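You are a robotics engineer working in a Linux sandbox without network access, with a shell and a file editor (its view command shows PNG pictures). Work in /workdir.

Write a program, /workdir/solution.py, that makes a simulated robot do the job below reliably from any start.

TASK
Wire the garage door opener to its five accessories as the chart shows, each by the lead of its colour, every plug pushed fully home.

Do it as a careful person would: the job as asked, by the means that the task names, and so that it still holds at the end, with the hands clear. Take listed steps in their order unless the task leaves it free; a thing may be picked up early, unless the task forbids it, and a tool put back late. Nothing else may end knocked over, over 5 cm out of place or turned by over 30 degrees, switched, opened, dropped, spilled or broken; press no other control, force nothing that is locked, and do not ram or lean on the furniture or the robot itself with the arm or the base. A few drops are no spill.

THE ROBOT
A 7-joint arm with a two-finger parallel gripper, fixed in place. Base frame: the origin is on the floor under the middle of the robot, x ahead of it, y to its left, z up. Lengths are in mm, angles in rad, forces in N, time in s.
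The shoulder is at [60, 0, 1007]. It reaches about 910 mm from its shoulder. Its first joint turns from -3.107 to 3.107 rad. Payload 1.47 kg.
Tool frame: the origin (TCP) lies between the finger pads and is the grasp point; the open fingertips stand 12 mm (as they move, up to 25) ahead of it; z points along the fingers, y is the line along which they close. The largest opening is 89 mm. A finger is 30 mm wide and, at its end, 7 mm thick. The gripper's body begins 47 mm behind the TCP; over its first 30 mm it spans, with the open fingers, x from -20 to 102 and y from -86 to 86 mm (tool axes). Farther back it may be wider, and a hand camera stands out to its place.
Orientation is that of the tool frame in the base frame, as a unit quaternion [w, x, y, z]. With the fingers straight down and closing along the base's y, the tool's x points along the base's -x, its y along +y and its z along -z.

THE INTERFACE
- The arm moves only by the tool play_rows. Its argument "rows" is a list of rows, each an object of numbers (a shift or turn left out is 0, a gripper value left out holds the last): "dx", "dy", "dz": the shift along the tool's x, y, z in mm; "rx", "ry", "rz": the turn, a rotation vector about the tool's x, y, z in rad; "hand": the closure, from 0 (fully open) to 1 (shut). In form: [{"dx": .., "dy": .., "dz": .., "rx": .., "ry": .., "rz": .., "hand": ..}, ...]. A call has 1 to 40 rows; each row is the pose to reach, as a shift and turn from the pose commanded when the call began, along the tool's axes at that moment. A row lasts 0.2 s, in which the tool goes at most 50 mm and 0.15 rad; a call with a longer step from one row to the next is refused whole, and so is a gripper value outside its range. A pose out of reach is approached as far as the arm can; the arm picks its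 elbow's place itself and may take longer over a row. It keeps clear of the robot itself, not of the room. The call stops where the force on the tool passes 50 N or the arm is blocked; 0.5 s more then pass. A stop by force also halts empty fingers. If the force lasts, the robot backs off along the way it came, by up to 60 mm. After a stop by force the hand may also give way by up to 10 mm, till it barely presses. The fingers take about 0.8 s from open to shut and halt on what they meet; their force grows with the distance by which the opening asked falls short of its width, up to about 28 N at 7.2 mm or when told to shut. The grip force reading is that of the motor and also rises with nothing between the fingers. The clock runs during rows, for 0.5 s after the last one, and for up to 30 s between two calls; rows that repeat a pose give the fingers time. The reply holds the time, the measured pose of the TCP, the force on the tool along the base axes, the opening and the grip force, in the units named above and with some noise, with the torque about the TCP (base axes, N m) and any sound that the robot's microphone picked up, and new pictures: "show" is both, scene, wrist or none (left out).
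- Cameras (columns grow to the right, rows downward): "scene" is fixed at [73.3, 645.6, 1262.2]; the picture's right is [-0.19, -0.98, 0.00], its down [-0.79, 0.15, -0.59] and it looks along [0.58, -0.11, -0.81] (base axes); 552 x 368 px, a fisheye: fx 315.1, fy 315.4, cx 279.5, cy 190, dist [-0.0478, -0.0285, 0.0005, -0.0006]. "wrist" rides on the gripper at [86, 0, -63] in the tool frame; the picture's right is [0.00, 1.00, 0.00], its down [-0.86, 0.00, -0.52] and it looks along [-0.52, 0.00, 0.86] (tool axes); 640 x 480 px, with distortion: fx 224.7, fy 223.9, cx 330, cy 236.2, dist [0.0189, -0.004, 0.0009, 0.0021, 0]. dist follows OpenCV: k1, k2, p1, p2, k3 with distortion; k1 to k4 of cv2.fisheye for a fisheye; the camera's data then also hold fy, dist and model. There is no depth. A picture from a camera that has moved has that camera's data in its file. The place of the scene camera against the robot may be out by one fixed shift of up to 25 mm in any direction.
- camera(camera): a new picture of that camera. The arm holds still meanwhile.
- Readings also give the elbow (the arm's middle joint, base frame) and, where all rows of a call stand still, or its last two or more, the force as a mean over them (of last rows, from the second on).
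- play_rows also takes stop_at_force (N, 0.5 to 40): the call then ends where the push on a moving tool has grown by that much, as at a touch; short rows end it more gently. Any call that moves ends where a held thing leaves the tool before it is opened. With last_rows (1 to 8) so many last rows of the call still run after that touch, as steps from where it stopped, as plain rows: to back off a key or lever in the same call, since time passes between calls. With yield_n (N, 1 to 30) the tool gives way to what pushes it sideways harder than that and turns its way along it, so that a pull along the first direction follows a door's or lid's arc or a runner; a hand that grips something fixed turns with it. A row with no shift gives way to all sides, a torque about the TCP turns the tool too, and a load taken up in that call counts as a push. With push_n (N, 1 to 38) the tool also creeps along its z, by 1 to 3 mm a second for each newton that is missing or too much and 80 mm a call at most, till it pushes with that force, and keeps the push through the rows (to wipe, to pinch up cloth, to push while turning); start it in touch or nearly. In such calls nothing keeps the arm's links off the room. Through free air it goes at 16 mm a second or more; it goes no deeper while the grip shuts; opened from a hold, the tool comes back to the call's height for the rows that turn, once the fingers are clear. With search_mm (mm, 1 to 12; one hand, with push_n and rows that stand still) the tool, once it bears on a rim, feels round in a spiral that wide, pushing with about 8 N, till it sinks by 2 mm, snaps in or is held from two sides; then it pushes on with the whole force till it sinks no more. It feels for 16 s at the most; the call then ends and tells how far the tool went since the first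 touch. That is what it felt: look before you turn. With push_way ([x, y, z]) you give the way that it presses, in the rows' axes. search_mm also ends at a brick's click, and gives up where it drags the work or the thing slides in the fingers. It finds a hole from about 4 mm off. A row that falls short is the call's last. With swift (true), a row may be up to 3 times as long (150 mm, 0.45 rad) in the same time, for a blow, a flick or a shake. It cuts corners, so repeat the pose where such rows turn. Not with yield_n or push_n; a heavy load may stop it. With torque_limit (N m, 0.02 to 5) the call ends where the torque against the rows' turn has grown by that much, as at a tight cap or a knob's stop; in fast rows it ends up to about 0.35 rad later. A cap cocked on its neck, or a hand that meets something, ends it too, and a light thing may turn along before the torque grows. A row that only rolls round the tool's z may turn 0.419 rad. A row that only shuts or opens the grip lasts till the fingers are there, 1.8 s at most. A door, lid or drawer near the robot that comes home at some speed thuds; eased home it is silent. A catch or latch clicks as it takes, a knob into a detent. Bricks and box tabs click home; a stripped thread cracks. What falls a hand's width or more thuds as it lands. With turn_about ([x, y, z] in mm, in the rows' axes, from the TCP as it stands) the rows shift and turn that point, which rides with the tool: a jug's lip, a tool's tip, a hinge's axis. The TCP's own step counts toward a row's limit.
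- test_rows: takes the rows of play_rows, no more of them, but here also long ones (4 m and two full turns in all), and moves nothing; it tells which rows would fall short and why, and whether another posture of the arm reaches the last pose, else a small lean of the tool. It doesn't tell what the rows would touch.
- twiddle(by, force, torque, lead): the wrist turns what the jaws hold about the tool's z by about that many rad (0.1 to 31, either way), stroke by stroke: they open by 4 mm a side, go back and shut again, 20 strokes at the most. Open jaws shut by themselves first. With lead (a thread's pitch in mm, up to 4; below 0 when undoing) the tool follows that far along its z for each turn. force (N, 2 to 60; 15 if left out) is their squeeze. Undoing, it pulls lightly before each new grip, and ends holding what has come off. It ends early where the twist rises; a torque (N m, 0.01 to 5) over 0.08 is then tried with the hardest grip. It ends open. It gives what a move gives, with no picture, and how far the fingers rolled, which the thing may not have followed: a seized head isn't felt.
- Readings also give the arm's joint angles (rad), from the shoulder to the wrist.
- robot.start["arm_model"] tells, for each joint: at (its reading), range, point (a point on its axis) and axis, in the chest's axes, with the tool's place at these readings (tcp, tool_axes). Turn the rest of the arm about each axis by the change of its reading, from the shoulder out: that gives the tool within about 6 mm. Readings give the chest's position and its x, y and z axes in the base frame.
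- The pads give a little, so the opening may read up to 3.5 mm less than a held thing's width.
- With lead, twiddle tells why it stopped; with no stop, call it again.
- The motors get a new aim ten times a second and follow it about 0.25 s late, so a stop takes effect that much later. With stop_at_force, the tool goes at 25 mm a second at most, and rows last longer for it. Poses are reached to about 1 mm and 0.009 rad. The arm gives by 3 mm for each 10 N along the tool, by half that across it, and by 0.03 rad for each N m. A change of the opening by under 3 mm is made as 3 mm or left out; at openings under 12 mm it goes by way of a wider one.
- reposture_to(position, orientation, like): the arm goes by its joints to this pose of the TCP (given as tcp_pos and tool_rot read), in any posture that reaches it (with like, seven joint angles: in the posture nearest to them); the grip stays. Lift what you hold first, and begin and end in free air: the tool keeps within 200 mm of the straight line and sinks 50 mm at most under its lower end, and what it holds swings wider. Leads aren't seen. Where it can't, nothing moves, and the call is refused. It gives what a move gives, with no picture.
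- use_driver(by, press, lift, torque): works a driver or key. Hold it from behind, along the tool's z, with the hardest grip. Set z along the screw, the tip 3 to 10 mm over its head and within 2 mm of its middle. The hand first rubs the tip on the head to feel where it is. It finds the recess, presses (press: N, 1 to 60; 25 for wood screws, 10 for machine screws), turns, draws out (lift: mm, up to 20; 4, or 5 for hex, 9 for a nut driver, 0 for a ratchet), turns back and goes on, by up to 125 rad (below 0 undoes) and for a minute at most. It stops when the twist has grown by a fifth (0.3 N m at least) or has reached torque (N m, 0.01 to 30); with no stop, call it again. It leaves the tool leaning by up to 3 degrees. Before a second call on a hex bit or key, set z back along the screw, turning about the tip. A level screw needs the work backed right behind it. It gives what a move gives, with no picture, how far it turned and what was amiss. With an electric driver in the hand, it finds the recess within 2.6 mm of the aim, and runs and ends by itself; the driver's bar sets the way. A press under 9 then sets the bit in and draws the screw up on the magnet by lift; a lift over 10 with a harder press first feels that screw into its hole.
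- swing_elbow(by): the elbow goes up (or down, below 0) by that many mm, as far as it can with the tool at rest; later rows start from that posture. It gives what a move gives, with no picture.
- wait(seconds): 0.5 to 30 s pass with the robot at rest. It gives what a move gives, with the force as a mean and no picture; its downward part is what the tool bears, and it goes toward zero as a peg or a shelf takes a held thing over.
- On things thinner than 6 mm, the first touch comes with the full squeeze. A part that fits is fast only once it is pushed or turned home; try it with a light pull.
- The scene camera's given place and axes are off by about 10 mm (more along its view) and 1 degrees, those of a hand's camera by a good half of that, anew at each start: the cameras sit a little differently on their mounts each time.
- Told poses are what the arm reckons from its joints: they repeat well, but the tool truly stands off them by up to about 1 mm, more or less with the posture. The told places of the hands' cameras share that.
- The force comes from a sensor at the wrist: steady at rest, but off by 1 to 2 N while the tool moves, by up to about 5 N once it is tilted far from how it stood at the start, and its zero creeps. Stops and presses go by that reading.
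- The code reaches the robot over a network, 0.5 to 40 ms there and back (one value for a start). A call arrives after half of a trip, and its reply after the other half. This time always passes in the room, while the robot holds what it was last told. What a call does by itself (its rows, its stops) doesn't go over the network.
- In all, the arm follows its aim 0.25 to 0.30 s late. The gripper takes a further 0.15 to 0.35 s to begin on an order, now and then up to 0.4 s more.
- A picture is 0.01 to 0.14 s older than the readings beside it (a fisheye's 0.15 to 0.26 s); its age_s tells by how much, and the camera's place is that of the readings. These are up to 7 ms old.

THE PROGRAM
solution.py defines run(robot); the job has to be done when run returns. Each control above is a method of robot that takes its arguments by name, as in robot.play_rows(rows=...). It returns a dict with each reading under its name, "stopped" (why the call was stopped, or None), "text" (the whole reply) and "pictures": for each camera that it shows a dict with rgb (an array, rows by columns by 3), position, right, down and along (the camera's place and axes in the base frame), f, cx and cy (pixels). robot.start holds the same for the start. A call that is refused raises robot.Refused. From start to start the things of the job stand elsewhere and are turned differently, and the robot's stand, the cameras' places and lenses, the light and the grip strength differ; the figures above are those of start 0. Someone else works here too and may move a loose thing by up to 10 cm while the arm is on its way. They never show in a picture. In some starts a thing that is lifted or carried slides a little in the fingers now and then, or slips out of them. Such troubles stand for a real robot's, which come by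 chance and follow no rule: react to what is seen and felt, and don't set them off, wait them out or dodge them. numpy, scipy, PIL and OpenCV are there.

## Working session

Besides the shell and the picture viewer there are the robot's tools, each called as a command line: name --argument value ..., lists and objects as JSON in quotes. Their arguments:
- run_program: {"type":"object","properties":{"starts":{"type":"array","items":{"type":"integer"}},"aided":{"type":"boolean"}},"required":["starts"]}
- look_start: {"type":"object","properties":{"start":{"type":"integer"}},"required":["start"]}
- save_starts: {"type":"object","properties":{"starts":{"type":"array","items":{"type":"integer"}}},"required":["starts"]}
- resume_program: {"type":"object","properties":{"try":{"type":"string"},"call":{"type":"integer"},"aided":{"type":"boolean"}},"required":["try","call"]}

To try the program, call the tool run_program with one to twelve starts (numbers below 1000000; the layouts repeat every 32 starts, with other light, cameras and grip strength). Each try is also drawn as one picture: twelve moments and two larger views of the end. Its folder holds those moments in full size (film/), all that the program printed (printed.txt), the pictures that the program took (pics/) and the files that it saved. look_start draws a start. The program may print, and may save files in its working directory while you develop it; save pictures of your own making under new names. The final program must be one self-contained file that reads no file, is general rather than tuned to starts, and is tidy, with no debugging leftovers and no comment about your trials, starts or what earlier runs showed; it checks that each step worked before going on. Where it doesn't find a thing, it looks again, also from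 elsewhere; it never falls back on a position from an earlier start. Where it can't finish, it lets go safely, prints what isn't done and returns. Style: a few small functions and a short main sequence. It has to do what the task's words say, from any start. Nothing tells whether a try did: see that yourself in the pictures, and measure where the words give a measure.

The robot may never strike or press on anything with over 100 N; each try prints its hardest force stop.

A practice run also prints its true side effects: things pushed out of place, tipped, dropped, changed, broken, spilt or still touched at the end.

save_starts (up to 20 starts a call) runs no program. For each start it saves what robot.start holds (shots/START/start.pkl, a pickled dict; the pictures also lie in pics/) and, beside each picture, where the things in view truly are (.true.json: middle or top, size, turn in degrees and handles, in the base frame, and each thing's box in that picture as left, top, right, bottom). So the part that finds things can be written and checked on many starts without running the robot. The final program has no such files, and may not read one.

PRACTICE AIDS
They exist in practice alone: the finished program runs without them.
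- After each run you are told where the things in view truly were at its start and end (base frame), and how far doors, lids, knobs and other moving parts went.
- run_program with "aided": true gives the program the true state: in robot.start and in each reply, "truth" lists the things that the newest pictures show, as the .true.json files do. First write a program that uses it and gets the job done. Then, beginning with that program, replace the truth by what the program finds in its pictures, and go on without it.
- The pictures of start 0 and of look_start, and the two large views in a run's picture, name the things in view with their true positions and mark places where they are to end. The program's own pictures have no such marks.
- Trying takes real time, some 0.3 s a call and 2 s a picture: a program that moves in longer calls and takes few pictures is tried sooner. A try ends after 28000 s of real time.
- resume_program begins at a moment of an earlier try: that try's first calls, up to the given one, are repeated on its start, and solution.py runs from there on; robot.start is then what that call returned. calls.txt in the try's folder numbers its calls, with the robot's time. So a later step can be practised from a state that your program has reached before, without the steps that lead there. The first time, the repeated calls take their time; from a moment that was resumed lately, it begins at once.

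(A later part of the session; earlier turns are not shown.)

```bash
cd /workdir && wc -l src/*.py dev/*.py && cat src/10_head.py src/20_arm.py src/30_view.py
```

```text
   57 src/10_head.py
  139 src/20_arm.py
   47 src/30_view.py
   88 src/40_row.py
   30 src/45_survey.py
   88 src/50_plugs.py
   91 src/60_grasp.py
   53 src/70_insert.py
  124 src/80_main.py
   40 dev/ba1.py
   35 dev/base.py
   24 dev/cam.py
   28 dev/devhead.py
   16 dev/e1.py
   36 dev/e2.py
   69 dev/e3.py
   20 dev/e4.py
   25 dev/ev.py
   22 dev/kin.py
   23 dev/lib.py
   16 dev/mosaic.py
   30 dev/row.py
   17 dev/run.py
   19 dev/sheet.py
   29 dev/sum.py
   21 dev/t.py
   12 dev/t2.py
 1199 total
"""Wire the garage door opener to its five accessories, using the hand camera and the force sensor."""
import cv2
import numpy as np
from scipy.optimize import least_squares, minimize
from scipy.spatial.transform import Rotation

UP = np.array([0.0, 0.0, 1.0])

# The equipment, in mm. Sockets lie in one row; their places count leftward from port 3.
BENCH_HEIGHT = 740.0  # a first guess for the search; it is measured afterwards
SOCKET_HEIGHT = 50.0
SOCKETS = {  # name: place, width and height of the opening
    "port 1": (90, 4.5, 4.5), "port 2": (45, 13, 9), "port 3": (0, 13, 9),
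    "port 4": (-45, 6.5, 6.5), "port 5": (-90, 4.5, 4.5),
    "beam sender": (300, 4.5, 4.5), "wall control": (200, 13, 9), "entry keypad": (-190, 13, 9),
    "backup battery": (-287, 6.5, 6.5), "beam receiver": (-378, 4.5, 4.5),
}
CHART = {
    "yellow": ("port 1", "beam sender"), "blue": ("port 2", "entry keypad"),
    "white": ("port 3", "wall control"), "red": ("port 4", "backup battery"),
    "green": ("port 5", "beam receiver"),
}
TIP = {"yellow": 12.0, "blue": 11.0, "white": 11.0, "red": 8.0, "green": 12.0}
HUES = {  # log(red / green) and log(blue / green), less those of the wood
    "wood": (0.02, 0.0), "yellow": (-0.03, -0.52), "blue": (-0.5, 0.78), "white": (-0.18, 0.3),
    "red": (0.65, 0.3), "green": (-0.65, 0.0),
}
BODY, THICK, SLEEVE = 28.0, 15.0, 12.0  # a plug's body: length, width and height; its cable sleeve
TILT = 0.26  # the fingers lean toward the plug's tip, which keeps the hand off the devices
OPENING = 24.0  # narrow, so that no cable gets in beside a plug
GRIP_BACK = 12.0  # from the middle of a plug's body to the TCP
CLEAR = 150.0  # a height for the TCP above all cables and devices
CAMERA = np.array([86.0, 0.0, -63.0])  # in the tool frame


def pose_of(reply):
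    return np.array(reply["tcp_pos"], float), Rotation.from_quat(np.roll(reply["tool_rot"], -1)).as_matrix()


def axes(yaw):
    """The level directions ahead and to the left for this heading."""
    return np.array([np.cos(yaw), np.sin(yaw), 0.0]), np.array([-np.sin(yaw), np.cos(yaw), 0.0])


def turn(vector):
    return Rotation.from_rotvec(vector).as_matrix()


def attitude(yaw, tilt=0.0, roll=0.0):
    """Fingers down and leaning ahead by tilt, camera behind them; roll is about the heading."""
    ahead, left = axes(yaw)
    return turn(ahead * roll) @ np.column_stack([-ahead, left, -UP]) @ turn([0, -tilt, 0])


def wrap(angle):
    return (angle + np.pi) % (2 * np.pi) - np.pi


class Kinematics:
    """The arm's model, used to pick postures from which a whole sequence of poses can be reached."""

    def __init__(self, start):
        model, chest = start["arm_model"], np.array(start["chest position"])
        self.zero, self.limits = np.array(model["at"]), np.array(model["range"])
        self.points, self.axes = np.array(model["point"]) + chest, np.array(model["axis"])
        self.tcp, self.tool = np.array(model["tcp"]) + chest, np.array(model["tool_axes"]).T

    def forward(self, joints):
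        rotation, shift, directions, points = np.eye(3), np.zeros(3), [], []
        for axis, point, step in zip(self.axes, self.points, turn(self.axes * (joints - self.zero)[:, None])):
            directions.append(rotation @ axis)
            points.append(rotation @ point + shift)
            shift, rotation = shift + rotation @ (point - step @ point), rotation @ step
        tcp = rotation @ self.tcp + shift
        return tcp, rotation @ self.tool, np.c_[np.cross(directions, tcp - points) / 300, directions].T

    def solve(self, position, rotation, joints):
        for _ in range(40):
            tcp, tool, jacobian = self.forward(joints)
            error = np.r_[(position - tcp) / 300, Rotation.from_matrix(rotation @ tool.T).as_rotvec()]
            if np.linalg.norm(error) < 0.003:
                return joints
            step = jacobian.T @ np.linalg.solve(jacobian @ jacobian.T + 1e-3 * np.eye(6), error)
            joints = joints + step * min(1, 0.3 / abs(step).max())
        return None

    def nearer(self, position, radius):
        """The position, drawn in to this distance from the arm's upright axis."""
        outward = (position - self.points[0]) * [1, 1, 0]
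        return position - outward * max(0, 1 - radius / np.linalg.norm(outward))

    def strain(self, joints, poses):
        """How awkward it is to go through the poses from these joints: 0 is ideal, 10 and more impossible."""
        course, here = [joints], self.forward(joints)[:2]
        for pose in poses:
            for between in interpolate(here, pose, 50, 0.2):
                course.append(self.solve(*between, course[-1]))
                if course[-1] is None:
                    return 100.0
            here = pose
        course = np.array(course)
        room = min((course - self.limits[:, 0]).min(), (self.limits[:, 1] - course).min(), course[:, 3].min() - 0.5)
        return 30 * max(0.3 - room, 0) + abs(course[:, 2]).max() + 10 * (room < 0)

    def posture(self, poses):
        """The least strain for the poses, and the joints at the first pose that give it."""
        position, rotation = poses[0]
        bearing = np.arctan2(*(position - self.points[0])[1::-1])
        wrist = bearing - np.arctan2(-rotation[0, 1], rotation[1, 1]) - np.pi
        options = [(100.0, None)]
        for swing in (0, -0.4, 0.4, -0.8, 0.8, -1.2, 1.2):
            seed = [bearing + swing, 0.35 + 0.3 * swing ** 2, -swing, 2.0, 0.8 * swing, 0.6, wrist - 0.5 * swing]
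            joints = self.solve(position, rotation, np.array(seed))
            if joints is not None:
                options.append((self.strain(wrap(joints), poses[1:]), wrap(joints)))
        return min(options, key=lambda option: option[0])


def interpolate(begin, end, step, angle):
    """Evenly spaced poses after begin, up to end."""
    shift, spin = end[0] - begin[0], Rotation.from_matrix(begin[1].T @ end[1]).as_rotvec()
    count = int(max(1, np.ceil(np.linalg.norm(shift) / step), np.ceil(np.linalg.norm(spin) / angle)))
    return [(begin[0] + shift * i / count, begin[1] @ turn(spin * i / count)) for i in range(1, count + 1)]


class Arm:
    """Moves in the base frame. Keeps the last reply, the measured pose and the commanded one (aim)."""

    def __init__(self, robot):
        self.robot, self.kinematics = robot, Kinematics(robot.start)
        self.read(robot.start, resync=True)

    def read(self, reply, resync=False):
        self.reply, (self.position, self.rotation) = reply, pose_of(reply)
        self.force = np.array(reply.get("mean force", reply["contact_force"]), float)
        self.joints, self.width = np.array(reply["joint angles"]), reply["gripper_width"]
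        self.stopped, self.heard = reply["stopped"] is not None, str(reply.get("heard", ""))
        if resync or self.stopped:
            self.aim = self.position, self.rotation

    def move(self, position=None, rotation=None, via=(), opening=None, step=45.0, rest=0, **options):
        """Go straight to a pose, by way of the poses in via; step is the distance per row, rest the rows at the end."""
        goal = self.aim[0] if position is None else position, self.aim[1] if rotation is None else rotation
        corners = [self.aim, *via, goal]
        poses = [pose for pair in zip(corners, corners[1:]) for pose in interpolate(*pair, step, 0.13)] + [goal] * rest
        hand = {} if opening is None else {"hand": float(1 - opening / 88.0)}
        while poses:
            batch, poses, (origin, frame) = poses[:40], poses[40:], self.aim
            rows = [np.r_[frame.T @ (p - origin), Rotation.from_matrix(frame.T @ r).as_rotvec()] for p, r in batch]
            rows = [dict(zip(("dx", "dy", "dz", "rx", "ry", "rz"), row.tolist()), **hand) for row in rows]
            self.aim = batch[-1]
            self.read(self.robot.play_rows(rows=rows, **options))
            if self.stopped or np.linalg.norm(self.position - self.aim[0]) > 12:
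                self.aim = self.position, self.rotation
                return False
        return True

    def settle(self, position, rotation):
        """Go to a pose in free air, and take out what error remains."""
        self.move(position, rotation, step=15, rest=1)
        for _ in range(2):
            error, twist = position - self.position, rotation @ self.rotation.T
            if np.linalg.norm(error) > 0.3 or Rotation.from_matrix(twist).magnitude() > 0.008:
                self.move(self.aim[0] + error, twist @ self.aim[1], rest=1)
                self.aim = self.aim if np.linalg.norm(error) < 1 else (position, rotation)

    def prepare(self, poses, clear):
        """Go to the first pose, in a posture that also reaches the others; clear is a height above all things."""
        (position, rotation), here = poses[0], self.aim
        lifted, above = (np.r_[p[:2], max(p[2], clear)] for p in (here[0], position))
        high = self.kinematics.nearer(np.r_[above[:2], max(above[2], clear + 110)], 520)
        strain, joints = self.kinematics.posture([(high, rotation), (above, rotation), *poses])
        via = [(lifted, here[1]), (above, rotation)]
        if self.kinematics.strain(self.joints, [*via, *poses]) < min(strain + 0.5, 10):
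            return self.move(position, rotation, via=via)
        if strain >= 10:
            return False
        self.move(self.kinematics.nearer(np.r_[lifted[:2], high[2]], 520), via=via[:1])
        return self.reposture(high, rotation, joints) and self.move(position, rotation, via=via[1:])

    def reposture(self, position, rotation, joints, splits=2):
        """Change to these joints; where the robot finds no way, go there in halves."""
        quaternion = np.roll(Rotation.from_matrix(rotation).as_quat(), 1)
        try:
            self.read(self.robot.reposture_to(position=position.tolist(), orientation=quaternion.tolist(),
                                              like=joints.tolist()), resync=True)
            return not self.stopped
        except self.robot.Refused:
            middle, spot = (self.joints + joints) / 2, (self.position + position) / 2 + 40 * UP
            return bool(splits) and self.reposture(spot, self.kinematics.forward(middle)[1], middle, splits - 1) \
                and self.reposture(position, rotation, joints, splits - 1)

    def look(self, mount):
        self.move(rest=0, show="wrist")
        return View(self.reply, mount)


class View:
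    """A picture of the hand camera, with the pose it was taken from."""

    def __init__(self, reply, mount):
        data = reply["pictures"]["wrist"]
        self.rgb = data["rgb"].astype(np.float32)
        self.grey = np.log(self.rgb.mean(2) + 10)
        self.lens = data["f"], data["fy"], data["cx"], data["cy"], *data["dist"]
        self.tcp, self.tool = pose_of(reply)
        self.told = self.tcp + self.tool @ CAMERA, np.column_stack([data["right"], data["down"], data["along"]])
        self.correct(mount)

    def correct(self, mount):
        """Apply the shift and turn by which the camera really sits off its told place."""
        position, rotation = self.told
        self.position, self.rotation = position + rotation @ mount[:3], rotation @ turn(mount[3:])

    def project(self, points):
        fx, fy, cx, cy, k1, k2, p1, p2, k3 = self.lens
        local = (points - self.position) @ self.rotation
        x, y = (local[..., i] / np.maximum(local[..., 2], 1e-3) for i in (0, 1))
        r2 = np.minimum(x * x + y * y, 5.0)
        gain = 1 + r2 * (k1 + r2 * (k2 + r2 * k3))
        return np.stack([cx + fx * (x * gain + 2 * p1 * x * y + p2 * (r2 + 2 * x * x)),
                         cy + fy * (y * gain + 2 * p2 * x * y + p1 * (r2 + 2 * y * y))], -1)

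    def sample(self, image, points):
        """The image's values at a 2-D array of points in the room; 0 outside the picture."""
        pixels = self.project(points).astype(np.float32)
        return cv2.remap(image, pixels[..., 0], pixels[..., 1], cv2.INTER_LINEAR)


def grid(centre, down, across, height, width, step):
    """Points on a plane around centre, as a 2-D array."""
    rows, columns = (np.arange(-round(size / step / 2), round(size / step / 2) + 1) * step for size in (height, width))
    return centre + rows[:, None, None] * down + columns[:, None] * across


def correlate(image, pattern, floor):
    """Normalised correlation that fades where the image has less contrast than floor."""
    pattern = np.float32((pattern - pattern.mean()) / pattern.std() / pattern.size)
    box = np.full_like(pattern, 1 / pattern.size)
    fit, mean, power = (cv2.matchTemplate(a, b, cv2.TM_CCORR)
                        for a, b in ((image, pattern), (image, box), (image ** 2, box)))
    return fit / np.sqrt(np.maximum(power - mean ** 2, 0) + floor ** 2)
```

```bash
cd /workdir && cat src/40_row.py src/45_survey.py src/50_plugs.py
```

```text
def find_opener(view, step=2.5):
    """The best match for the opener's front (pale strip and number tags on a dark face): score, port 3, heading."""
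    grey = cv2.GaussianBlur(view.grey, (0, 0), 0.8)
    heights = BENCH_HEIGHT + SOCKET_HEIGHT + np.array([-26, -9, 9, 21, 35, 46])
    places = np.arange(-117.5, 118, step)
    strip = abs(places) < 112.5
    tags = strip & (abs((places + 22.5) % 45 - 22.5) < 10)
    pattern = np.array([0 * strip, strip, strip, tags, tags, 0 * strip], float)
    depths, sides = np.arange(350, 850, step), np.arange(-550, 550, step)
    best = (-1.0, None, None)
    for yaw in np.radians(np.arange(-45, 91, 2.5)):
        ahead, left = axes(yaw)
        points = depths[:, None, None, None] * ahead + heights[:, None, None] * UP + sides[:, None] * left
        score = correlate(view.sample(grey, points.reshape(-1, len(sides), 3)), pattern, 0.15)[::len(heights)]
        i, j = np.unravel_index(score.argmax(), score.shape)
        if score[i, j] > best[0]:
            port = depths[i] * ahead + sides[j + len(places) // 2] * left + (BENCH_HEIGHT + SOCKET_HEIGHT) * UP
            best = (score[i, j], port, yaw)
    return best


def find_hole(view, name, guess, yaw, reach, margin=4.5, step=0.25):
    """The middle of a socket's dark opening on the plane of the fronts, within reach of guess; or None."""
    _, width, height = SOCKETS[name]
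    _, left = axes(yaw)
    shape = grid(np.zeros(2), np.array([1.0, 0]), np.array([0, 1.0]), height + 2 * margin, width + 2 * margin, step)
    inside = np.linalg.norm(shape / [height / 2, width / 2], ord=2 if width == height else np.inf, axis=-1) < 1
    pattern = -cv2.GaussianBlur(np.float32(inside), (0, 0), 0.6 / step)
    points = grid(guess, UP, left, height + 2 * (margin + reach), width + 2 * (margin + reach), step)
    patch = np.exp(view.sample(view.grey, points))
    score = correlate(patch / np.percentile(patch, 70), pattern, 0.03)
    i, j = np.unravel_index(score.argmax(), score.shape)
    if score[i, j] < 0.75 or not (0 < i < score.shape[0] - 1 and 0 < j < score.shape[1] - 1):
        return None
    hole = patch[i:i + len(pattern), j:j + pattern.shape[1]]
    dark = np.clip((0.85 - hole / np.median(hole[~inside])) / 0.3, 0, 1) * cv2.dilate(np.uint8(inside), np.ones((11, 11)))
    if not dark.any():
        return None
    return np.average(points[i:i + len(pattern), j:j + pattern.shape[1]].reshape(-1, 3), 0, dark.ravel())


class Bench:
    """The row of sockets and the camera's true mount, fitted together to all sightings of the sockets."""

    def __init__(self, port, yaw):
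        self.first = np.r_[np.zeros(6), port, yaw, [place for place, _, _ in SOCKETS.values()]]
        self.doubt = np.r_[5, 5, 10, [0.01] * 3, [20] * 3, 0.1, [0.05] * 5, [0.5] * 5]
        self.sightings, self.felt = [], False
        self.adopt(self.first)

    def adopt(self, values):
        self.values, self.mount, self.origin, self.yaw = values, values[:6], values[6:9], values[9]
        self.ahead, self.left = axes(self.yaw)
        self.sockets = dict(zip(SOCKETS, self.origin + values[10:, None] * self.left))
        self.level = self.origin[2] - SOCKET_HEIGHT

    def feel(self, level):
        """Take the bench's height from a touch, which tells it better than the pictures do."""
        self.first[8], self.doubt[8], self.felt = level + SOCKET_HEIGHT, 0.05, True
        self.fit()

    def point(self, back, place, height):
        """So far back from the fronts, left of port 3 and above the bench."""
        return self.origin - back * self.ahead + place * self.left + (height - SOCKET_HEIGHT) * UP

    def locate(self, point):
        """The reverse of point."""
        return (point - self.origin + SOCKET_HEIGHT * UP) @ np.array([-self.ahead, self.left, UP]).T

    def sight(self, view, reach):
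        view.correct(self.mount)
        near = [name for name, socket in self.sockets.items() if np.linalg.norm(socket - view.position) < 380]
        holes = {name: find_hole(view, name, self.sockets[name], self.yaw, reach) for name in near}
        self.sightings += [(view, name, view.project(hole)) for name, hole in holes.items() if hole is not None]

    def misfit(self, values):
        self.adopt(values)
        for view in {view for view, _, _ in self.sightings}:
            view.correct(self.mount)
        errors = [view.project(self.sockets[name]) - pixel for view, name, pixel in self.sightings]
        return np.r_[np.ravel(errors) / 0.5, (values - self.first) / self.doubt]

    def fit(self):
        """Returns the typical error in pixels."""
        result = least_squares(self.misfit, self.values, loss="soft_l1", x_scale=self.doubt)
        return np.median(abs(self.misfit(result.x)[:-len(self.first)])) * 0.5 if self.sightings else np.inf


def survey(arm):
    """Find the row of devices and calibrate the camera on its sockets."""
    view = View(arm.reply, np.zeros(6))
    for bearing in (0.6, 0.2, 1.1, -0.3, 0.8, 0.4):
        score, port, yaw = find_opener(view)
        bench = calibrate(arm, Bench(port, yaw)) if score > 0.68 else None
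        if bench:
            return bench
        arm.prepare([(350 * axes(bearing)[0] + 1060 * UP, attitude(bearing - 0.3, 0.2))], clear=1060)
        view = arm.look(np.zeros(6))
    return None


def calibrate(arm, bench):
    """Look at the sockets from several sides; returns the fitted bench, or None if they don't fit."""
    views = []
    for back, place, height, yaw, tilt in ((120, 0, 150, 0, 0.45), (100, 180, 130, 0.55, 0.4), (100, 230, 130, -0.2, 0.15),
                                           (90, 60, 120, -0.7, 0.5), (100, -230, 130, -0.45, 0.45)):
        arm.prepare([(bench.point(back, place, height), attitude(bench.yaw + yaw, tilt))], clear=bench.level + 150 if views else 1000)
        views.append(arm.look(bench.mount))
        bench.sight(views[-1], 16)
        if len(bench.sightings) < 3:
            return None
        bench.fit()
    bench.sightings = []
    for view in views:
        bench.sight(view, 3)
    return bench if bench.fit() < 0.4 and {name for _, name, _ in bench.sightings} == set(SOCKETS) else None



def paint(view, bench):
    """For each colour, how surely each pixel shows it (0 to 1); colours are judged against the bench's wood."""
    light = np.log(cv2.GaussianBlur(view.rgb, (0, 0), 0.7) + 4)
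    spots = grid(bench.point(130, bench.locate(view.position)[1], 0), bench.ahead, bench.left, 220, 400, 4)
    wood = view.sample(light, spots).reshape(-1, 3)
    light -= np.median(wood[wood[:, 1] > 0], 0)
    hue = light[..., [0, 2]] - light[..., 1:2]
    distance = np.array([np.linalg.norm(hue - np.float32(value), axis=-1) for value in HUES.values()])
    share = np.exp((distance.min(0) - distance) / 0.05)
    shares = dict(zip(HUES, share / share.sum(0)))
    shares["white"] *= 1 - cv2.dilate(shares["blue"], np.ones((3, 3)))  # blue blurred with wood looks white
    return shares


class Plug:
    """A plug on the bench: the middle of its body, the heading of its tip, and how well it matched."""

    def __init__(self, colour, centre, yaw, score=0.0):
        self.colour, self.centre, self.yaw, self.score = colour, centre, wrap(yaw), score
        self.ahead, self.left = axes(yaw)

    def points(self, local):
        """Points given along the plug, to its left and above its middle."""
        return self.centre + local @ np.array([self.ahead, self.left, UP])


def strip(begin, end, sides, height):
    """Points in a plug's own frame, in lines along it."""
    return np.array([[(x, y, height) for y in sides] for x in np.arange(begin, end + 0.1, 2.0)])


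def outline(colour):
    """Probes around a plug's middle: on the plug, and beside it."""
    nose = TIP[colour] * (colour == "white")  # a white plug's metal tip looks like the plug itself
    on = strip(-12, 12, (-5.5, -2, 2, 5.5), 7.5), strip(-26, -16, (-1.5, 1.5), 2), strip(16, 12 + nose, (-3, 3), 3)
    beside = (strip(-14, 14, (-9.5, 9.5), 0), strip(-26, -16, (-7.5, 7.5), 0),
              strip(16 + nose, 20 + nose, (-6, -3, 0, 3, 6), 0))
    return [np.concatenate([part.reshape(-1, 3) for part in parts]) for parts in (on, beside)]


def refine(view, own, evidence, plug):
    """The best fit near a plug's pose. Of a probe beside it, either the upper or the lower end is in view."""
    on, beside = outline(plug.colour)
    beside = beside + np.array([UP, -UP])[:, None] * THICK / 2

    def moved(change):
        return Plug(plug.colour, plug.centre + np.r_[change[:2], 0], plug.yaw + change[2] / 20)

    def misfit(change):
        trial = moved(change)
        spill = view.sample(own, trial.points(beside)).min(0).mean()
        return 1.5 * spill - view.sample(evidence, trial.points(on[None])).mean()

    fit = minimize(misfit, np.zeros(3), method="Nelder-Mead",
                   options=dict(initial_simplex=np.r_[np.zeros((1, 3)), 2 * np.eye(3)], xatol=0.05, fatol=1e-3))
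    plug = moved(fit.x)
    cord, beyond = (view.sample(own, plug.points(strip(x, x + 10, np.arange(-9, 10, 1.5), -2))).max(1).mean()
                    for x in (-42, 32))
    plug.score = -0.8 * fit.fun + 0.2 * (cord - beyond)
    return plug


def find_plugs(view, shares, colour, bench, around, reach):
    """The loose plugs of a colour within reach of a point, best match first."""
    evidence, step, half = shares[colour] - shares["wood"], 2.0, 16
    points = grid(np.r_[around[:2], bench.level + 11], *axes(0), *[2 * (reach + half * step)] * 2, step)
    plan, yaws, scores = view.sample(evidence, points), np.radians(np.arange(0, 360, 10)), []
    for yaw in yaws:
        pattern = np.zeros((2 * half + 1,) * 2, np.float32)
        for local, weight in zip(outline(colour), (0.5, -0.5)):
            spots = Plug(colour, np.zeros(3), yaw).points(local * (1.1 if weight < 0 else 1))[:, :2]
            np.add.at(pattern, tuple(np.clip(np.round(spots / step).astype(int) + half, 0, 2 * half).T), weight / len(local))
        scores.append(cv2.matchTemplate(plan, pattern, cv2.TM_CCORR))
    points, scores = points[half:-half, half:-half], np.array(scores)
    best = scores.max(0) * ((bench.origin - points) @ bench.ahead > 15)
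    plugs = []
    while best.max() > 0.35 and len(plugs) < 4:
        i, j = np.unravel_index(best.argmax(), best.shape)
        centre, yaw = np.r_[points[i, j, :2], bench.level + THICK / 2], yaws[scores[:, i, j].argmax()]
        plug = max((refine(view, shares[colour], evidence, Plug(colour, centre, yaw + flip)) for flip in (0, np.pi)),
                   key=lambda plug: plug.score + 0.03 * plug.ahead @ bench.ahead)
        offsets = points - plug.centre
        best[i, j] = best[(abs(offsets @ plug.ahead) < 36) & (abs(offsets @ plug.left) < 13)] = 0
        if all(np.linalg.norm(plug.centre - other.centre) > 13 for other in plugs):
            plugs.append(plug)
    return sorted(plugs, key=lambda plug: -plug.score)
```

```bash
cd /workdir && cat src/60_grasp.py src/70_insert.py src/80_main.py; cat dev/mk.sh dev/devhead.py dev/run.py
```

```text
def hand_corners(opening):
    """The corners of the fingertips and of the gripper's body, in the tool frame."""
    return (np.array([(x, y, 24.5) for x in (-15, 15) for y in (-opening / 2 - 7, opening / 2 + 7)]),
            np.array([(x, y, -47) for x in (-20, 102) for y in (-86, 86)]))


def finger_drop(rotation):
    """How far the fingertips stand below the TCP."""
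    return -(hand_corners(OPENING)[0] @ rotation[2]).min()


def grip_pose(plug, tilt=TILT, roll=0.0):
    """The pose that holds a lying plug by its sides, with the fingertips just off the bench."""
    rotation = attitude(plug.yaw, tilt, roll)
    height = finger_drop(rotation) + 1 - THICK / 2
    return plug.centre - GRIP_BACK * plug.ahead + height * turn(plug.ahead * roll) @ UP / np.cos(roll), rotation


def clears_devices(bench, position, rotation):
    fingers, body = (bench.locate(position + corners @ rotation.T)[:, 0] for corners in hand_corners(OPENING))
    return fingers.min() > 12 and body.min() > 8


def obstacles(view, shares, plug):
    """Where a picture shows cables other than the plug's own, and where it shows its own cable."""
    box = np.array([(x, y, z) for x in (-BODY, BODY) for y in (-10, 10) for z in (-8, 9)])
    outside = np.ones_like(view.grey)
    cv2.fillConvexPoly(outside, cv2.convexHull(view.project(plug.points(box)).round().astype(np.int32)), 0)
    masks = {colour: shares[colour] * (outside if colour in ("white", plug.colour) else 1) for colour in CHART}
    own = masks.pop(plug.colour)
    return view, sum(masks.values()), own


def clutter(sights, position, rotation):
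    """The area of cable in the fingers' way down to this pose. A spot counts if all pictures show cable there."""
    down, across, sides = np.arange(-30, 25, 3.0), np.arange(-17, 18, 2.0), np.arange(-21, 22, 2.0)
    local = np.stack(np.meshgrid(across, sides, down, indexing="ij"), -1).reshape(1, -1, 3)
    points, under = position + local @ rotation.T, abs(local[..., 1]) > OPENING / 2 - 2
    taken = [view.sample(others, points) + under * view.sample(own, points) for view, others, own in sights]
    return (np.min(taken, 0) > 0.5).reshape(-1, len(down)).any(1).sum() * 4.0


def choose_entry(sights, bench, plug, position, rotation):
    """The shift from the grip to the nearest place where the fingers can come down beside other cables."""
    sights = [obstacles(*sight, plug) for sight in sights]
    shifts = [x * plug.ahead + y * plug.left for x in range(-80, 61, 10) for y in (0, -25, 25, -40, 40, -55, 55)]
    shifts = [shift for shift in shifts if not shift.any() or clears_devices(bench, position + shift, rotation)]

    def cost(shift):
        return (max(clutter(sights, position + shift, rotation) - 12, 0) + 0.3 * np.linalg.norm(shift)
                + 15 * (abs(shift @ plug.left) > 1) + 10 * shift.any())
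    return min(shifts, key=cost)


def touch_down(arm, bench, position):
    """Come down at a grip's position till the fingertips touch; returns the height of what they touched."""
    axis = arm.aim[1][:, 2]
    if arm.move(position + 8 * UP, via=[(position - 65 * axis, arm.aim[1])], step=10, stop_at_force=6):
        arm.move(position - 6 * UP, step=1.5, stop_at_force=3)
    touched = arm.position[2] - finger_drop(arm.rotation)
    arm.settle(np.r_[position[:2], arm.position[2] + 1], arm.aim[1])
    return touched


def take(arm, bench, plug, position, entry):
    """Grip a plug, pushing cables aside on the way from the entry. Returns its middle in the tool frame, if that is sure."""
    if abs(entry @ plug.left) > 1:
        arm.move(position + entry + (THICK + 1) * UP, via=[(position + entry - 65 * arm.aim[1][:, 2], arm.aim[1])],
                 step=10, stop_at_force=6)
        arm.move(position + (THICK + 1) * UP, step=5, stop_at_force=6)
        arm.move(position, step=3, stop_at_force=4)
    else:
        touched = touch_down(arm, bench, position + entry)
        D('  touched', touched, touched - bench.level)  #D
        if entry.any():
            arm.move(np.r_[position[:2], arm.aim[0][2]], step=5, stop_at_force=6)
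        elif not bench.felt or touched < bench.level - 0.5:
            bench.feel(touched)
    TAG('grip', plug.colour)  #D
    arm.move(opening=0, rest=1, show="wrist")
    D('  width', arm.width, arm.reply['gripper_force'])  #D
    if entry.any() or touched > bench.level + 1.3 or abs(arm.width - THICK) > 1.2:
        return None
    return arm.rotation.T @ (np.r_[plug.centre[:2], touched + THICK / 2] - arm.position) * [1, 0, 1]


def let_go(arm):
    arm.move(opening=OPENING, rest=1)
    arm.move(arm.aim[0] - 65 * arm.aim[1][:, 2], step=20)


def socket_pose(bench, socket, held, rotation, gap):
    """The pose that holds a plug in line with a socket, its body this far from the front."""
    return socket - (gap + BODY / 2) * bench.ahead - rotation @ held, rotation


def carry_route(bench, socket, held, grip, rotation, height):
    """From the grip over all cables to where the socket shows beyond the plug."""
    standoff = socket_pose(bench, socket, held, rotation, 42)[0]
    top = bench.level + height - (rotation @ held)[2]
    lifted = np.r_[grip[0][:2], top] - max(0, 75 - bench.locate(grip[0])[0]) * bench.ahead
    return [(lifted, grip[1]), (np.r_[standoff[:2], top], rotation), (standoff, rotation)]


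def insert(arm, bench, name, colour, held, rotation):
    """From the standoff, push the held plug into a socket till it snaps home."""
    socket = bench.sockets[name]
    TAG('standoff', colour, name)  #D
    hole = find_hole(arm.look(bench.mount), name, socket, bench.yaw, 3)
    D('  hole', None if hole is None else bench.locate(hole) - bench.locate(socket), 'w', arm.width, 'F', arm.force, TRUE(arm, held, colour))  #D
    if hole is not None:
        socket = socket + (hole - socket) @ bench.left * bench.left
    arm.settle(*socket_pose(bench, socket, held, rotation, TIP[colour] + 3))
    tare, frame = arm.force, np.array([bench.ahead, bench.left, UP])

    def state():
        gap = (socket - arm.position - arm.rotation @ held) @ bench.ahead - BODY / 2
        return gap, frame @ (tare - arm.force)

    arm.move(arm.aim[0] + 8 * bench.ahead, step=2, rest=2)
    gap, push = state()
    D('  first', gap, push)  #D
    if gap > TIP[colour] - 2 and push[0] > 6:
        arm.move(arm.aim[0] - 3.5 * bench.ahead, rest=1)
        arm.move(rest=2, push_n=10, search_mm=5, push_way=(rotation.T @ bench.ahead).tolist())
        arm.aim = arm.position, arm.rotation
        gap, push = state()
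        D('  searched', gap, push, arm.reply['text'][:0], frame @ (arm.position + arm.rotation @ held - socket))  #D
    snapped = False
    prof = []  #D
    while not snapped and push[0] < 38 and gap > -5 and not arm.stopped:
        ease = (push[1] * bench.left + push[2] * UP) / 10
        arm.move(arm.aim[0] + 2.5 * bench.ahead - ease, step=1.3, rest=2)
        (gap, push), snapped = state(), "snap" in arm.heard
        prof.append(f'{gap:.1f}:{push[0]:.0f},{push[1]:.0f},{push[2]:.0f}')  #D
    D('  push', ' '.join(prof), 'SNAP' if snapped else 'no snap', frame @ (arm.position + arm.rotation @ held - socket))  #D
    if snapped:
        arm.move(arm.aim[0] + 1.5 * bench.ahead, rest=2)
        D('  more', *state())  #D
    arm.move(arm.aim[0] - frame.T @ (state()[1] / [3.2, 10, 10]), step=3, rest=2)
    D('  eased', *state())  #D
    return snapped


def overview(arm, bench, colour, count):
    """Look down on the bench till count loose plugs of a colour are seen. Returns the last sight and the plugs."""
    middle = np.mean([SOCKETS[name][0] for name in CHART[colour]])
    for back, side in ((60, 0), (170, 0), (100, 170), (100, -170), (60, 0)):
        position = arm.kinematics.nearer(bench.point(back, middle + side, 220), 600)
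        arm.prepare([(position, attitude(bench.yaw, -0.15))], bench.level + CLEAR)
        TAG('over', colour)  #D
        view = arm.look(bench.mount)
        shares = paint(view, bench)
        plugs = find_plugs(view, shares, colour, bench, bench.point(back + 60, middle + side, 0), 260)
        plugs = [plug for plug in plugs if plug.score > 0.5][:count]
        if len(plugs) == count:
            break
    return (view, shares), plugs


def choose_end(bench, plugs, names, wanted):
    """Pair the left plug with the left socket, and pick the pair that disturbs the other plug least."""
    left = sum(plug.left for plug in plugs)
    pairs = list(zip(sorted(plugs, key=lambda plug: plug.centre @ left), sorted(names, key=lambda name: SOCKETS[name][0])))

    def cost(pair):
        plug, name = pair
        covered = sum(max(0, 50 - abs((other.centre - bench.sockets[name]) @ bench.left)) for other in plugs if other is not plug)
        return np.linalg.norm(plug.centre - bench.sockets[name]) + 8 * covered + 1e4 * (name not in wanted)
    return min(pairs, key=cost)


def plan(arm, bench, plug, name, height):
    """Go above a plug in a posture for the whole move. Returns the grip's tilt and roll, and whether the socket is in reach."""
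    def ready(grip, after):
        above = grip[0] + 100 * UP - max(0, 60 - bench.locate(grip[0])[0]) * bench.ahead, grip[1]
        return clears_devices(bench, *grip) and arm.prepare([above, grip, *after], bench.level + CLEAR)

    for tilt in (TILT, 0.4):
        grip, rotation = grip_pose(plug, tilt), attitude(bench.yaw, tilt)
        held = grip[1].T @ (plug.centre - grip[0])
        route = carry_route(bench, bench.sockets[name], held, grip, rotation, height)
        if ready(grip, [*route, socket_pose(bench, bench.sockets[name], held, rotation, 0)]):
            return tilt, 0.0, True
    for roll in np.array([0, 0.3, 0.6]) * np.sign(wrap(plug.yaw - bench.yaw)) * 1:
        if ready(grip_pose(plug, TILT, roll), []):
            return TILT, roll, False
    return None


def connect(arm, bench, colour, free, wanted, height):
    """One attempt to bring a loose plug home in one of the wanted sockets; returns that socket's name or None."""
    sight, plugs = overview(arm, bench, colour, len(free))
    if not plugs:
        return None
    plug, name = choose_end(bench, plugs, free, wanted)
    D('==', colour, name, 'call', CALL(), [(bench.locate(p.centre)[:2].round(), round(np.degrees(wrap(p.yaw - bench.yaw))), round(float(p.score), 2)) for p in plugs], 'chose', plugs.index(plug))  #D
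    way = plan(arm, bench, plug, name, height)
    D('  way', way, arm.joints)  #D
    if way is None:
        return None
    tilt, roll, direct = way
    TAG('close', colour)  #D
    view = arm.look(bench.mount)
    shares = paint(view, bench)
    seen = [near for near in find_plugs(view, shares, colour, bench, plug.centre, 12) if near.score > 0.4]
    if not seen or abs(wrap(seen[0].yaw - plug.yaw)) > 0.3:
        D('  not there')  #D
        return None
    plug = seen[0]
    grip = grip_pose(plug, tilt, roll)
    entry = choose_entry([sight, (view, shares)], bench, plug, *grip)
    D('  clutter', clutter([obstacles(*s, plug) for s in (sight, (view, shares))], *grip), 'entry', entry @ plug.ahead, entry @ plug.left, clutter([obstacles(*s, plug) for s in (sight, (view, shares))], grip[0] + entry, grip[1]), 'score', plug.score)  #D
    arm.move(grip[0] + entry - 90 * grip[1][:, 2], grip[1], opening=OPENING)
    held = take(arm, bench, plug, grip[0], entry)
    grip = arm.aim
    if held is not None and direct:
        rotation = attitude(bench.yaw, tilt)
        *via, standoff = carry_route(bench, bench.sockets[name], held, grip, rotation, height)
        if arm.move(*standoff, via=via, step=15, stop_at_force=8) and arm.width > THICK - 3:
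            if insert(arm, bench, name, colour, held, rotation):
                let_go(arm)
                return name
            arm.move(*standoff, step=10, stop_at_force=30)
        D('  putting back', arm.reply['stopped'], arm.width)  #D
        arm.move(*grip, via=[(np.r_[arm.aim[0][:2], via[0][0][2]], arm.aim[1]), via[0]], step=15, stop_at_force=8)
    elif arm.width > 3:
        spot = Plug(colour, plug.centre + entry, plug.yaw)
        if not entry.any():
            away = max(25, 80 - bench.locate(plug.centre)[0])
            spot = Plug(colour, plug.centre - away * bench.ahead, plug.yaw + np.clip(wrap(bench.yaw - plug.yaw), -0.7, 0.7))
        position, rotation = grip_pose(spot, tilt, roll)
        arm.move(np.r_[position[:2], grip[0][2]], rotation, step=5, stop_at_force=8)
        D('  dragged', arm.reply['stopped'])  #D
    let_go(arm)
    return None


def wire(arm, bench):
    free = {colour: list(names) for colour, names in CHART.items()}
    for colour, wanted in ORDER:
        for attempt in range(6):
            todo = [name for name in free[colour] if name in wanted]
            if not todo:
                break
            name = connect(arm, bench, colour, free[colour], todo, 75 if len(free[colour]) == 2 else 110)
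            if name:
                free[colour].remove(name)
    return free


ORDER = [("green", ["beam receiver"]), *[(colour, CHART[colour]) for colour in ("red", "blue", "white", "yellow", "green")]]


def main(robot):
    arm = Arm(robot)
    TAG('survey')  #D
    bench = survey(arm)
    BENCH(bench)  #D
    arm.move(opening=OPENING)
    free = wire(arm, bench)
    TAG('final')  #D
    for place in (220, -10, -260):
        arm.prepare([(arm.kinematics.nearer(bench.point(60, place, 200), 620), attitude(bench.yaw, 0))], bench.level + CLEAR)
        arm.look(bench.mount)
    print("not done:", free)
#!/bin/bash
cd /workdir && cat src/[0-8]*.py dev/devhead.py $1 > solution.py && python3 -m py_compile solution.py && date

import pickle, time
np.set_printoptions(precision=2, suppress=True, linewidth=220)
class Rec:
    """Development wrapper: logs all replies."""
    def __init__(s, robot):
        s.r = robot; s.start = robot.start; s.Refused = robot.Refused; s.log = [dict(robot.start)]; s.tag = ''; s.n = 0; s.truth = robot.start.get('truth')
    def __getattr__(s, name):
        def call(**kw):
            try: r = getattr(s.r, name)(**kw)
            except s.Refused as e:
                D('REFUSED', name, e); raise
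            s.n += 1
            d = dict(r); d['tag'] = s.tag; d['call'] = s.n; d['name'] = name
            if d.get('pictures'): s.truth = d.get('truth')
            s.log.append(d)
            odd = {k: v for k, v in r.items() if k not in ('stopped', 'text', 't', 'tcp_pos', 'tool_rot', 'contact_force', 'mean force', 'ft_torque', 'gripper_width', 'gripper_force', 'joint angles', 'elbow', "joints allow a turn about the tool's z of", 'chest position', 'chest axes', 'truth', 'pictures', 'stops so far') and not str(v).startswith('the force on the tool changed by')}
            if odd: D('  note', s.n, odd)
            return r
        return call
    def save(s):
        for d in s.log:
            for p in (d.get('pictures') or {}).values():
                p2 = dict(p); p2['png'] = cv2.imencode('.png', p2.pop('rgb'))[1]; d['pictures'] = dict(d['pictures']); d['pictures'][[k for k, v in d['pictures'].items() if v is p][0]] = p2
        pickle.dump(s.log, open('log.pkl', 'wb')); open('dbg.txt', 'w').write('\n'.join(DBG))
DBG = []
def D(*a):
    DBG.append(' '.join(f'{x:.2f}' if isinstance(x, (float, np.floating)) else str(x) for x in a))
RB = None
def TAG(*a): RB.tag = ' '.join(a)
def CALL(): return RB.n
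def BENCH(b):
    RB.log[0]['bench'] = b.values.copy(); RB.bench = b
    D('bench', b.mount[:3], b.origin, np.degrees(b.yaw), len(b.sightings))
def TRUE(arm, held, colour):
    if not RB.truth: return ''
    P = [(np.array(t['centre']) + (t['size'][2] / 2 - TIP[colour] - 17.0) * axes(np.radians(t['yaw'] + 90))[0], t['yaw'], t['tilt']) for t in RB.truth if t['name'] == colour + ' plug']
    if not P: return ''
    c = arm.position + arm.rotation @ held; p = min(P, key=lambda p: np.linalg.norm(p[0] - c)); b = RB.bench
    return 'true', (np.array([b.ahead, b.left, UP]) @ (p[0] - c)).round(1), round(np.degrees(wrap(np.radians(p[1] + 90) - b.yaw))), p[2]
def run(robot):
    global RB
    RB = Rec(robot)
    try: main(RB)
    finally: RB.save()
```

View /workdir/start0/pics/000_scene.png

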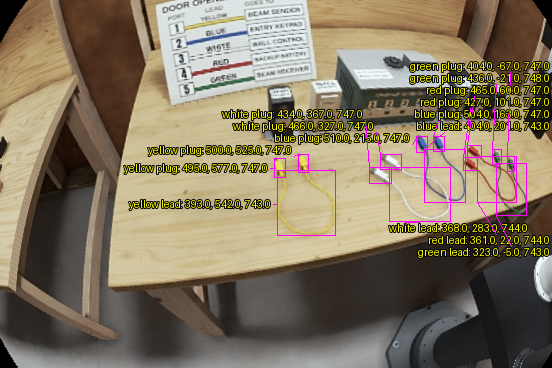

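```bash
cd /workdir && ls runs/ runs/008_start33 | head -60; cat dev/lib.py dev/sum.py dev/sheet.py dev/t.py
```

```text
runs/:
002_start1
004_start0
005_start0
006_start10
006_start3
007_start33
007_start34
007_start36
007_start37
007_start38
007_start39
007_start40
007_start41
008_start33
008_start36
008_start37
008_start40

runs/008_start33:
calls.txt
dbg.txt
film
film.png
log.pkl
pics
printed.txt
solution.py
import glob, pickle, time, sys, os
for f in sorted(glob.glob('/workdir/src/[0-8]*.py')): exec(compile(open(f).read(), f, 'exec'))
np.set_printoptions(precision=2, suppress=True, linewidth=220)
def load(d):
    L = pickle.load(open(d if d.endswith('.pkl') else d + '/log.pkl', 'rb'))
    for r in L:
        for p in (r.get('pictures') or {}).values():
            if 'png' in p: p['rgb'] = cv2.imdecode(p['png'], 1)
    return L
def pics(L): return [r for r in L if (r.get('pictures') or {}).get('wrist')]
def refit(L):
    """Calibrate from a run's survey pictures."""
    P = pics(L); v = L[0].get('bench')
    B = Bench(v[6:9], v[9]); B.adopt(v.copy())
    for r in [r for r in P if r.get('tag') == 'survey'][-5:]: B.sight(View(r, B.mount), 5)
    B.first[8] = 789.6; B.doubt[8] = 0.1; B.fit(); return B
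def true_plugs(r):
    out = []
    for t in r['truth']:
        if t['name'].endswith('plug'):
            c = t['name'].split()[0]; yaw = np.radians(t['yaw'] + 90)
            out.append((c, np.array(t['centre']) + (t['size'][2] / 2 - TIP[c] - 16.3) * axes(yaw)[0], yaw, t['tilt']))
    return out
import sys,re,glob
for d in sorted(sum([glob.glob(a) for a in sys.argv[1:] if not a.startswith('-')],[])):
    print('#####',d)
    T=open(d+'/dbg.txt').read().replace('array(','').replace('np.float64','')
    T=re.sub(r'  note \d+ \{\'heard\': \'snap\'\}\n','',T); T=re.sub(r'[ ]+',' ',T)
    for blk in T.split('== ')[1:]:
        L=blk.strip().split('\n'); o=[re.sub(r'[\[\]\(\)]|\.(?=[,\]])','',L[0]).replace(', ',',')]
        for l in L[1:]:
            w=l.split()
            if w[0]=='way':
                if '(0.26, 0.0, True)' not in l: o.append(l.split('[')[0].strip())
            elif w[0]=='clutter':
                if float(w[1])>0 or float(w[-1])<0.85: o.append(f'cl{float(w[1]):.0f} e{float(w[3]):.0f},{float(w[4]):.0f}:{float(w[5]):.0f} s{w[-1]}')
            elif w[0]=='touched':
                if abs(float(w[2]))>0.8: o.append('touch '+w[2])
            elif w[0]=='width':
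                if abs(float(w[1])-15)>0.4: o.append('w '+w[1])
            elif w[0]=='hole':
                if 'None' in l: o.append('nohole')
                if "'true'" in l: o.append('T'+re.sub(r'[\[\]\(\) ]','',l.split("'true',")[1]))
            elif w[0]=='first': o.append('1st '+w[1]+':'+l.split('[')[1].split()[0][:4])
            elif w[0]=='searched': o.append('SEARCH '+w[1]+l[l.rindex('['):])
            elif w[0]=='push':
                P=[x for x in w if ':' in x]
                o.append((f"max{max(int(x.split(':')[1].split(',')[0]) for x in P)} " if P else '')+('ok' if 'SNAP' in l else 'NOSNAP '+' '.join(P[-3:])))
            elif w[0]=='more': o.append('gap'+w[1][:-1])
            elif w[0]=='eased' or 'since the first touch' in l: pass
            else: o.append(l.strip()[:150])
        print(' | '.join(o))
exec(open('/workdir/dev/lib.py').read())
# usage: sheet.py scale cols run:sel ...;  sel: a-b | list | tag prefixes; optional crop with env CROP=x0,y0,x1,y1
sc=float(sys.argv[1]); cols=int(sys.argv[2]); ims=[]
for arg in sys.argv[3:]:
    run,sel=arg.split(':'); P=pics(load('/workdir/runs/'+run.replace('/','_start')))
    def want(r):
        for s in sel.split(','):
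            if s[0].isdigit():
                a,b=(s.split('-')*2)[:2] if '-' not in s else s.split('-')
                if int(a)<=r.get('call',0)<=int(b): return True
            elif r.get('tag','').startswith(s): return True
    for r in filter(want,P):
        im=r['pictures']['wrist']['rgb'][::-1,::-1,::-1]
        if os.environ.get('CROP'): x0,y0,x1,y1=map(int,os.environ['CROP'].split(',')); im=im[y0:y1,x0:x1]
        im=cv2.resize(im,None,fx=sc,fy=sc,interpolation=cv2.INTER_AREA if sc<1 else cv2.INTER_CUBIC)
        im=np.ascontiguousarray((255*(im/255.)**0.8).astype(np.uint8))
        cv2.putText(im,f"{run[4:]}:{r.get('call',0)} {r.get('tag','')}",(3,14),0,0.5,(255,0,255),1); ims.append(im)
while len(ims)%cols: ims.append(ims[0]*0)
cv2.imwrite('/workdir/view/a.png',np.vstack([np.hstack(ims[i:i+cols]) for i in range(0,len(ims),cols)]))
exec(open('/workdir/dev/lib.py').read())
def options(K,poses,flip):
    position, rotation = poses[0]
    bearing = np.arctan2(*(position - K.points[0])[1::-1])
    wrist = bearing - np.arctan2(-rotation[0, 1], rotation[1, 1]) - np.pi
    o=[(100,None)]
    for swing in (0, -0.4, 0.4, -0.8, 0.8, -1.2, 1.2):
        seed = np.array([bearing + swing, 0.35 + 0.3 * swing ** 2, -swing, 2.0, 0.8 * swing, 0.6, wrist - 0.5 * swing])
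        if flip: seed+=[0,0.3,0,-0.5,np.pi,-1.2,np.pi]
        j=K.solve(position, rotation, seed)
        if j is not None: o.append((K.strain(wrap(j),poses[1:]),wrap(j)))
    return min(o,key=lambda x:x[0])
for run in ('008_start33','008_start37'):
  L=load('runs/'+run); B=refit(L); K=Kinematics(L[0])
  for name,place in (('beam receiver',-250),('backup battery',-100),('port 4',-176),('port 2',-20),('entry keypad',0),('port 5',-333),('wall control',80)):
    out=[]
    for dy in (-0.7,0,0.7):
        p=Plug('red',B.point(100,place,7.5),B.yaw+dy); g=grip_pose(p); R=attitude(B.yaw,TILT); held=g[1].T@(p.centre-g[0])
        poses=[(g[0]+100*UP,g[1]),g,*carry_route(B,B.sockets[name],held,g,R,90),socket_pose(B,B.sockets[name],held,R,0)]
        a,b=options(K,poses,0),options(K,poses,1); out.append(f'{a[0]:5.1f}/{b[0]:5.1f}')
    print(run[-2:],f'{name:15}',*out,b[1])
```

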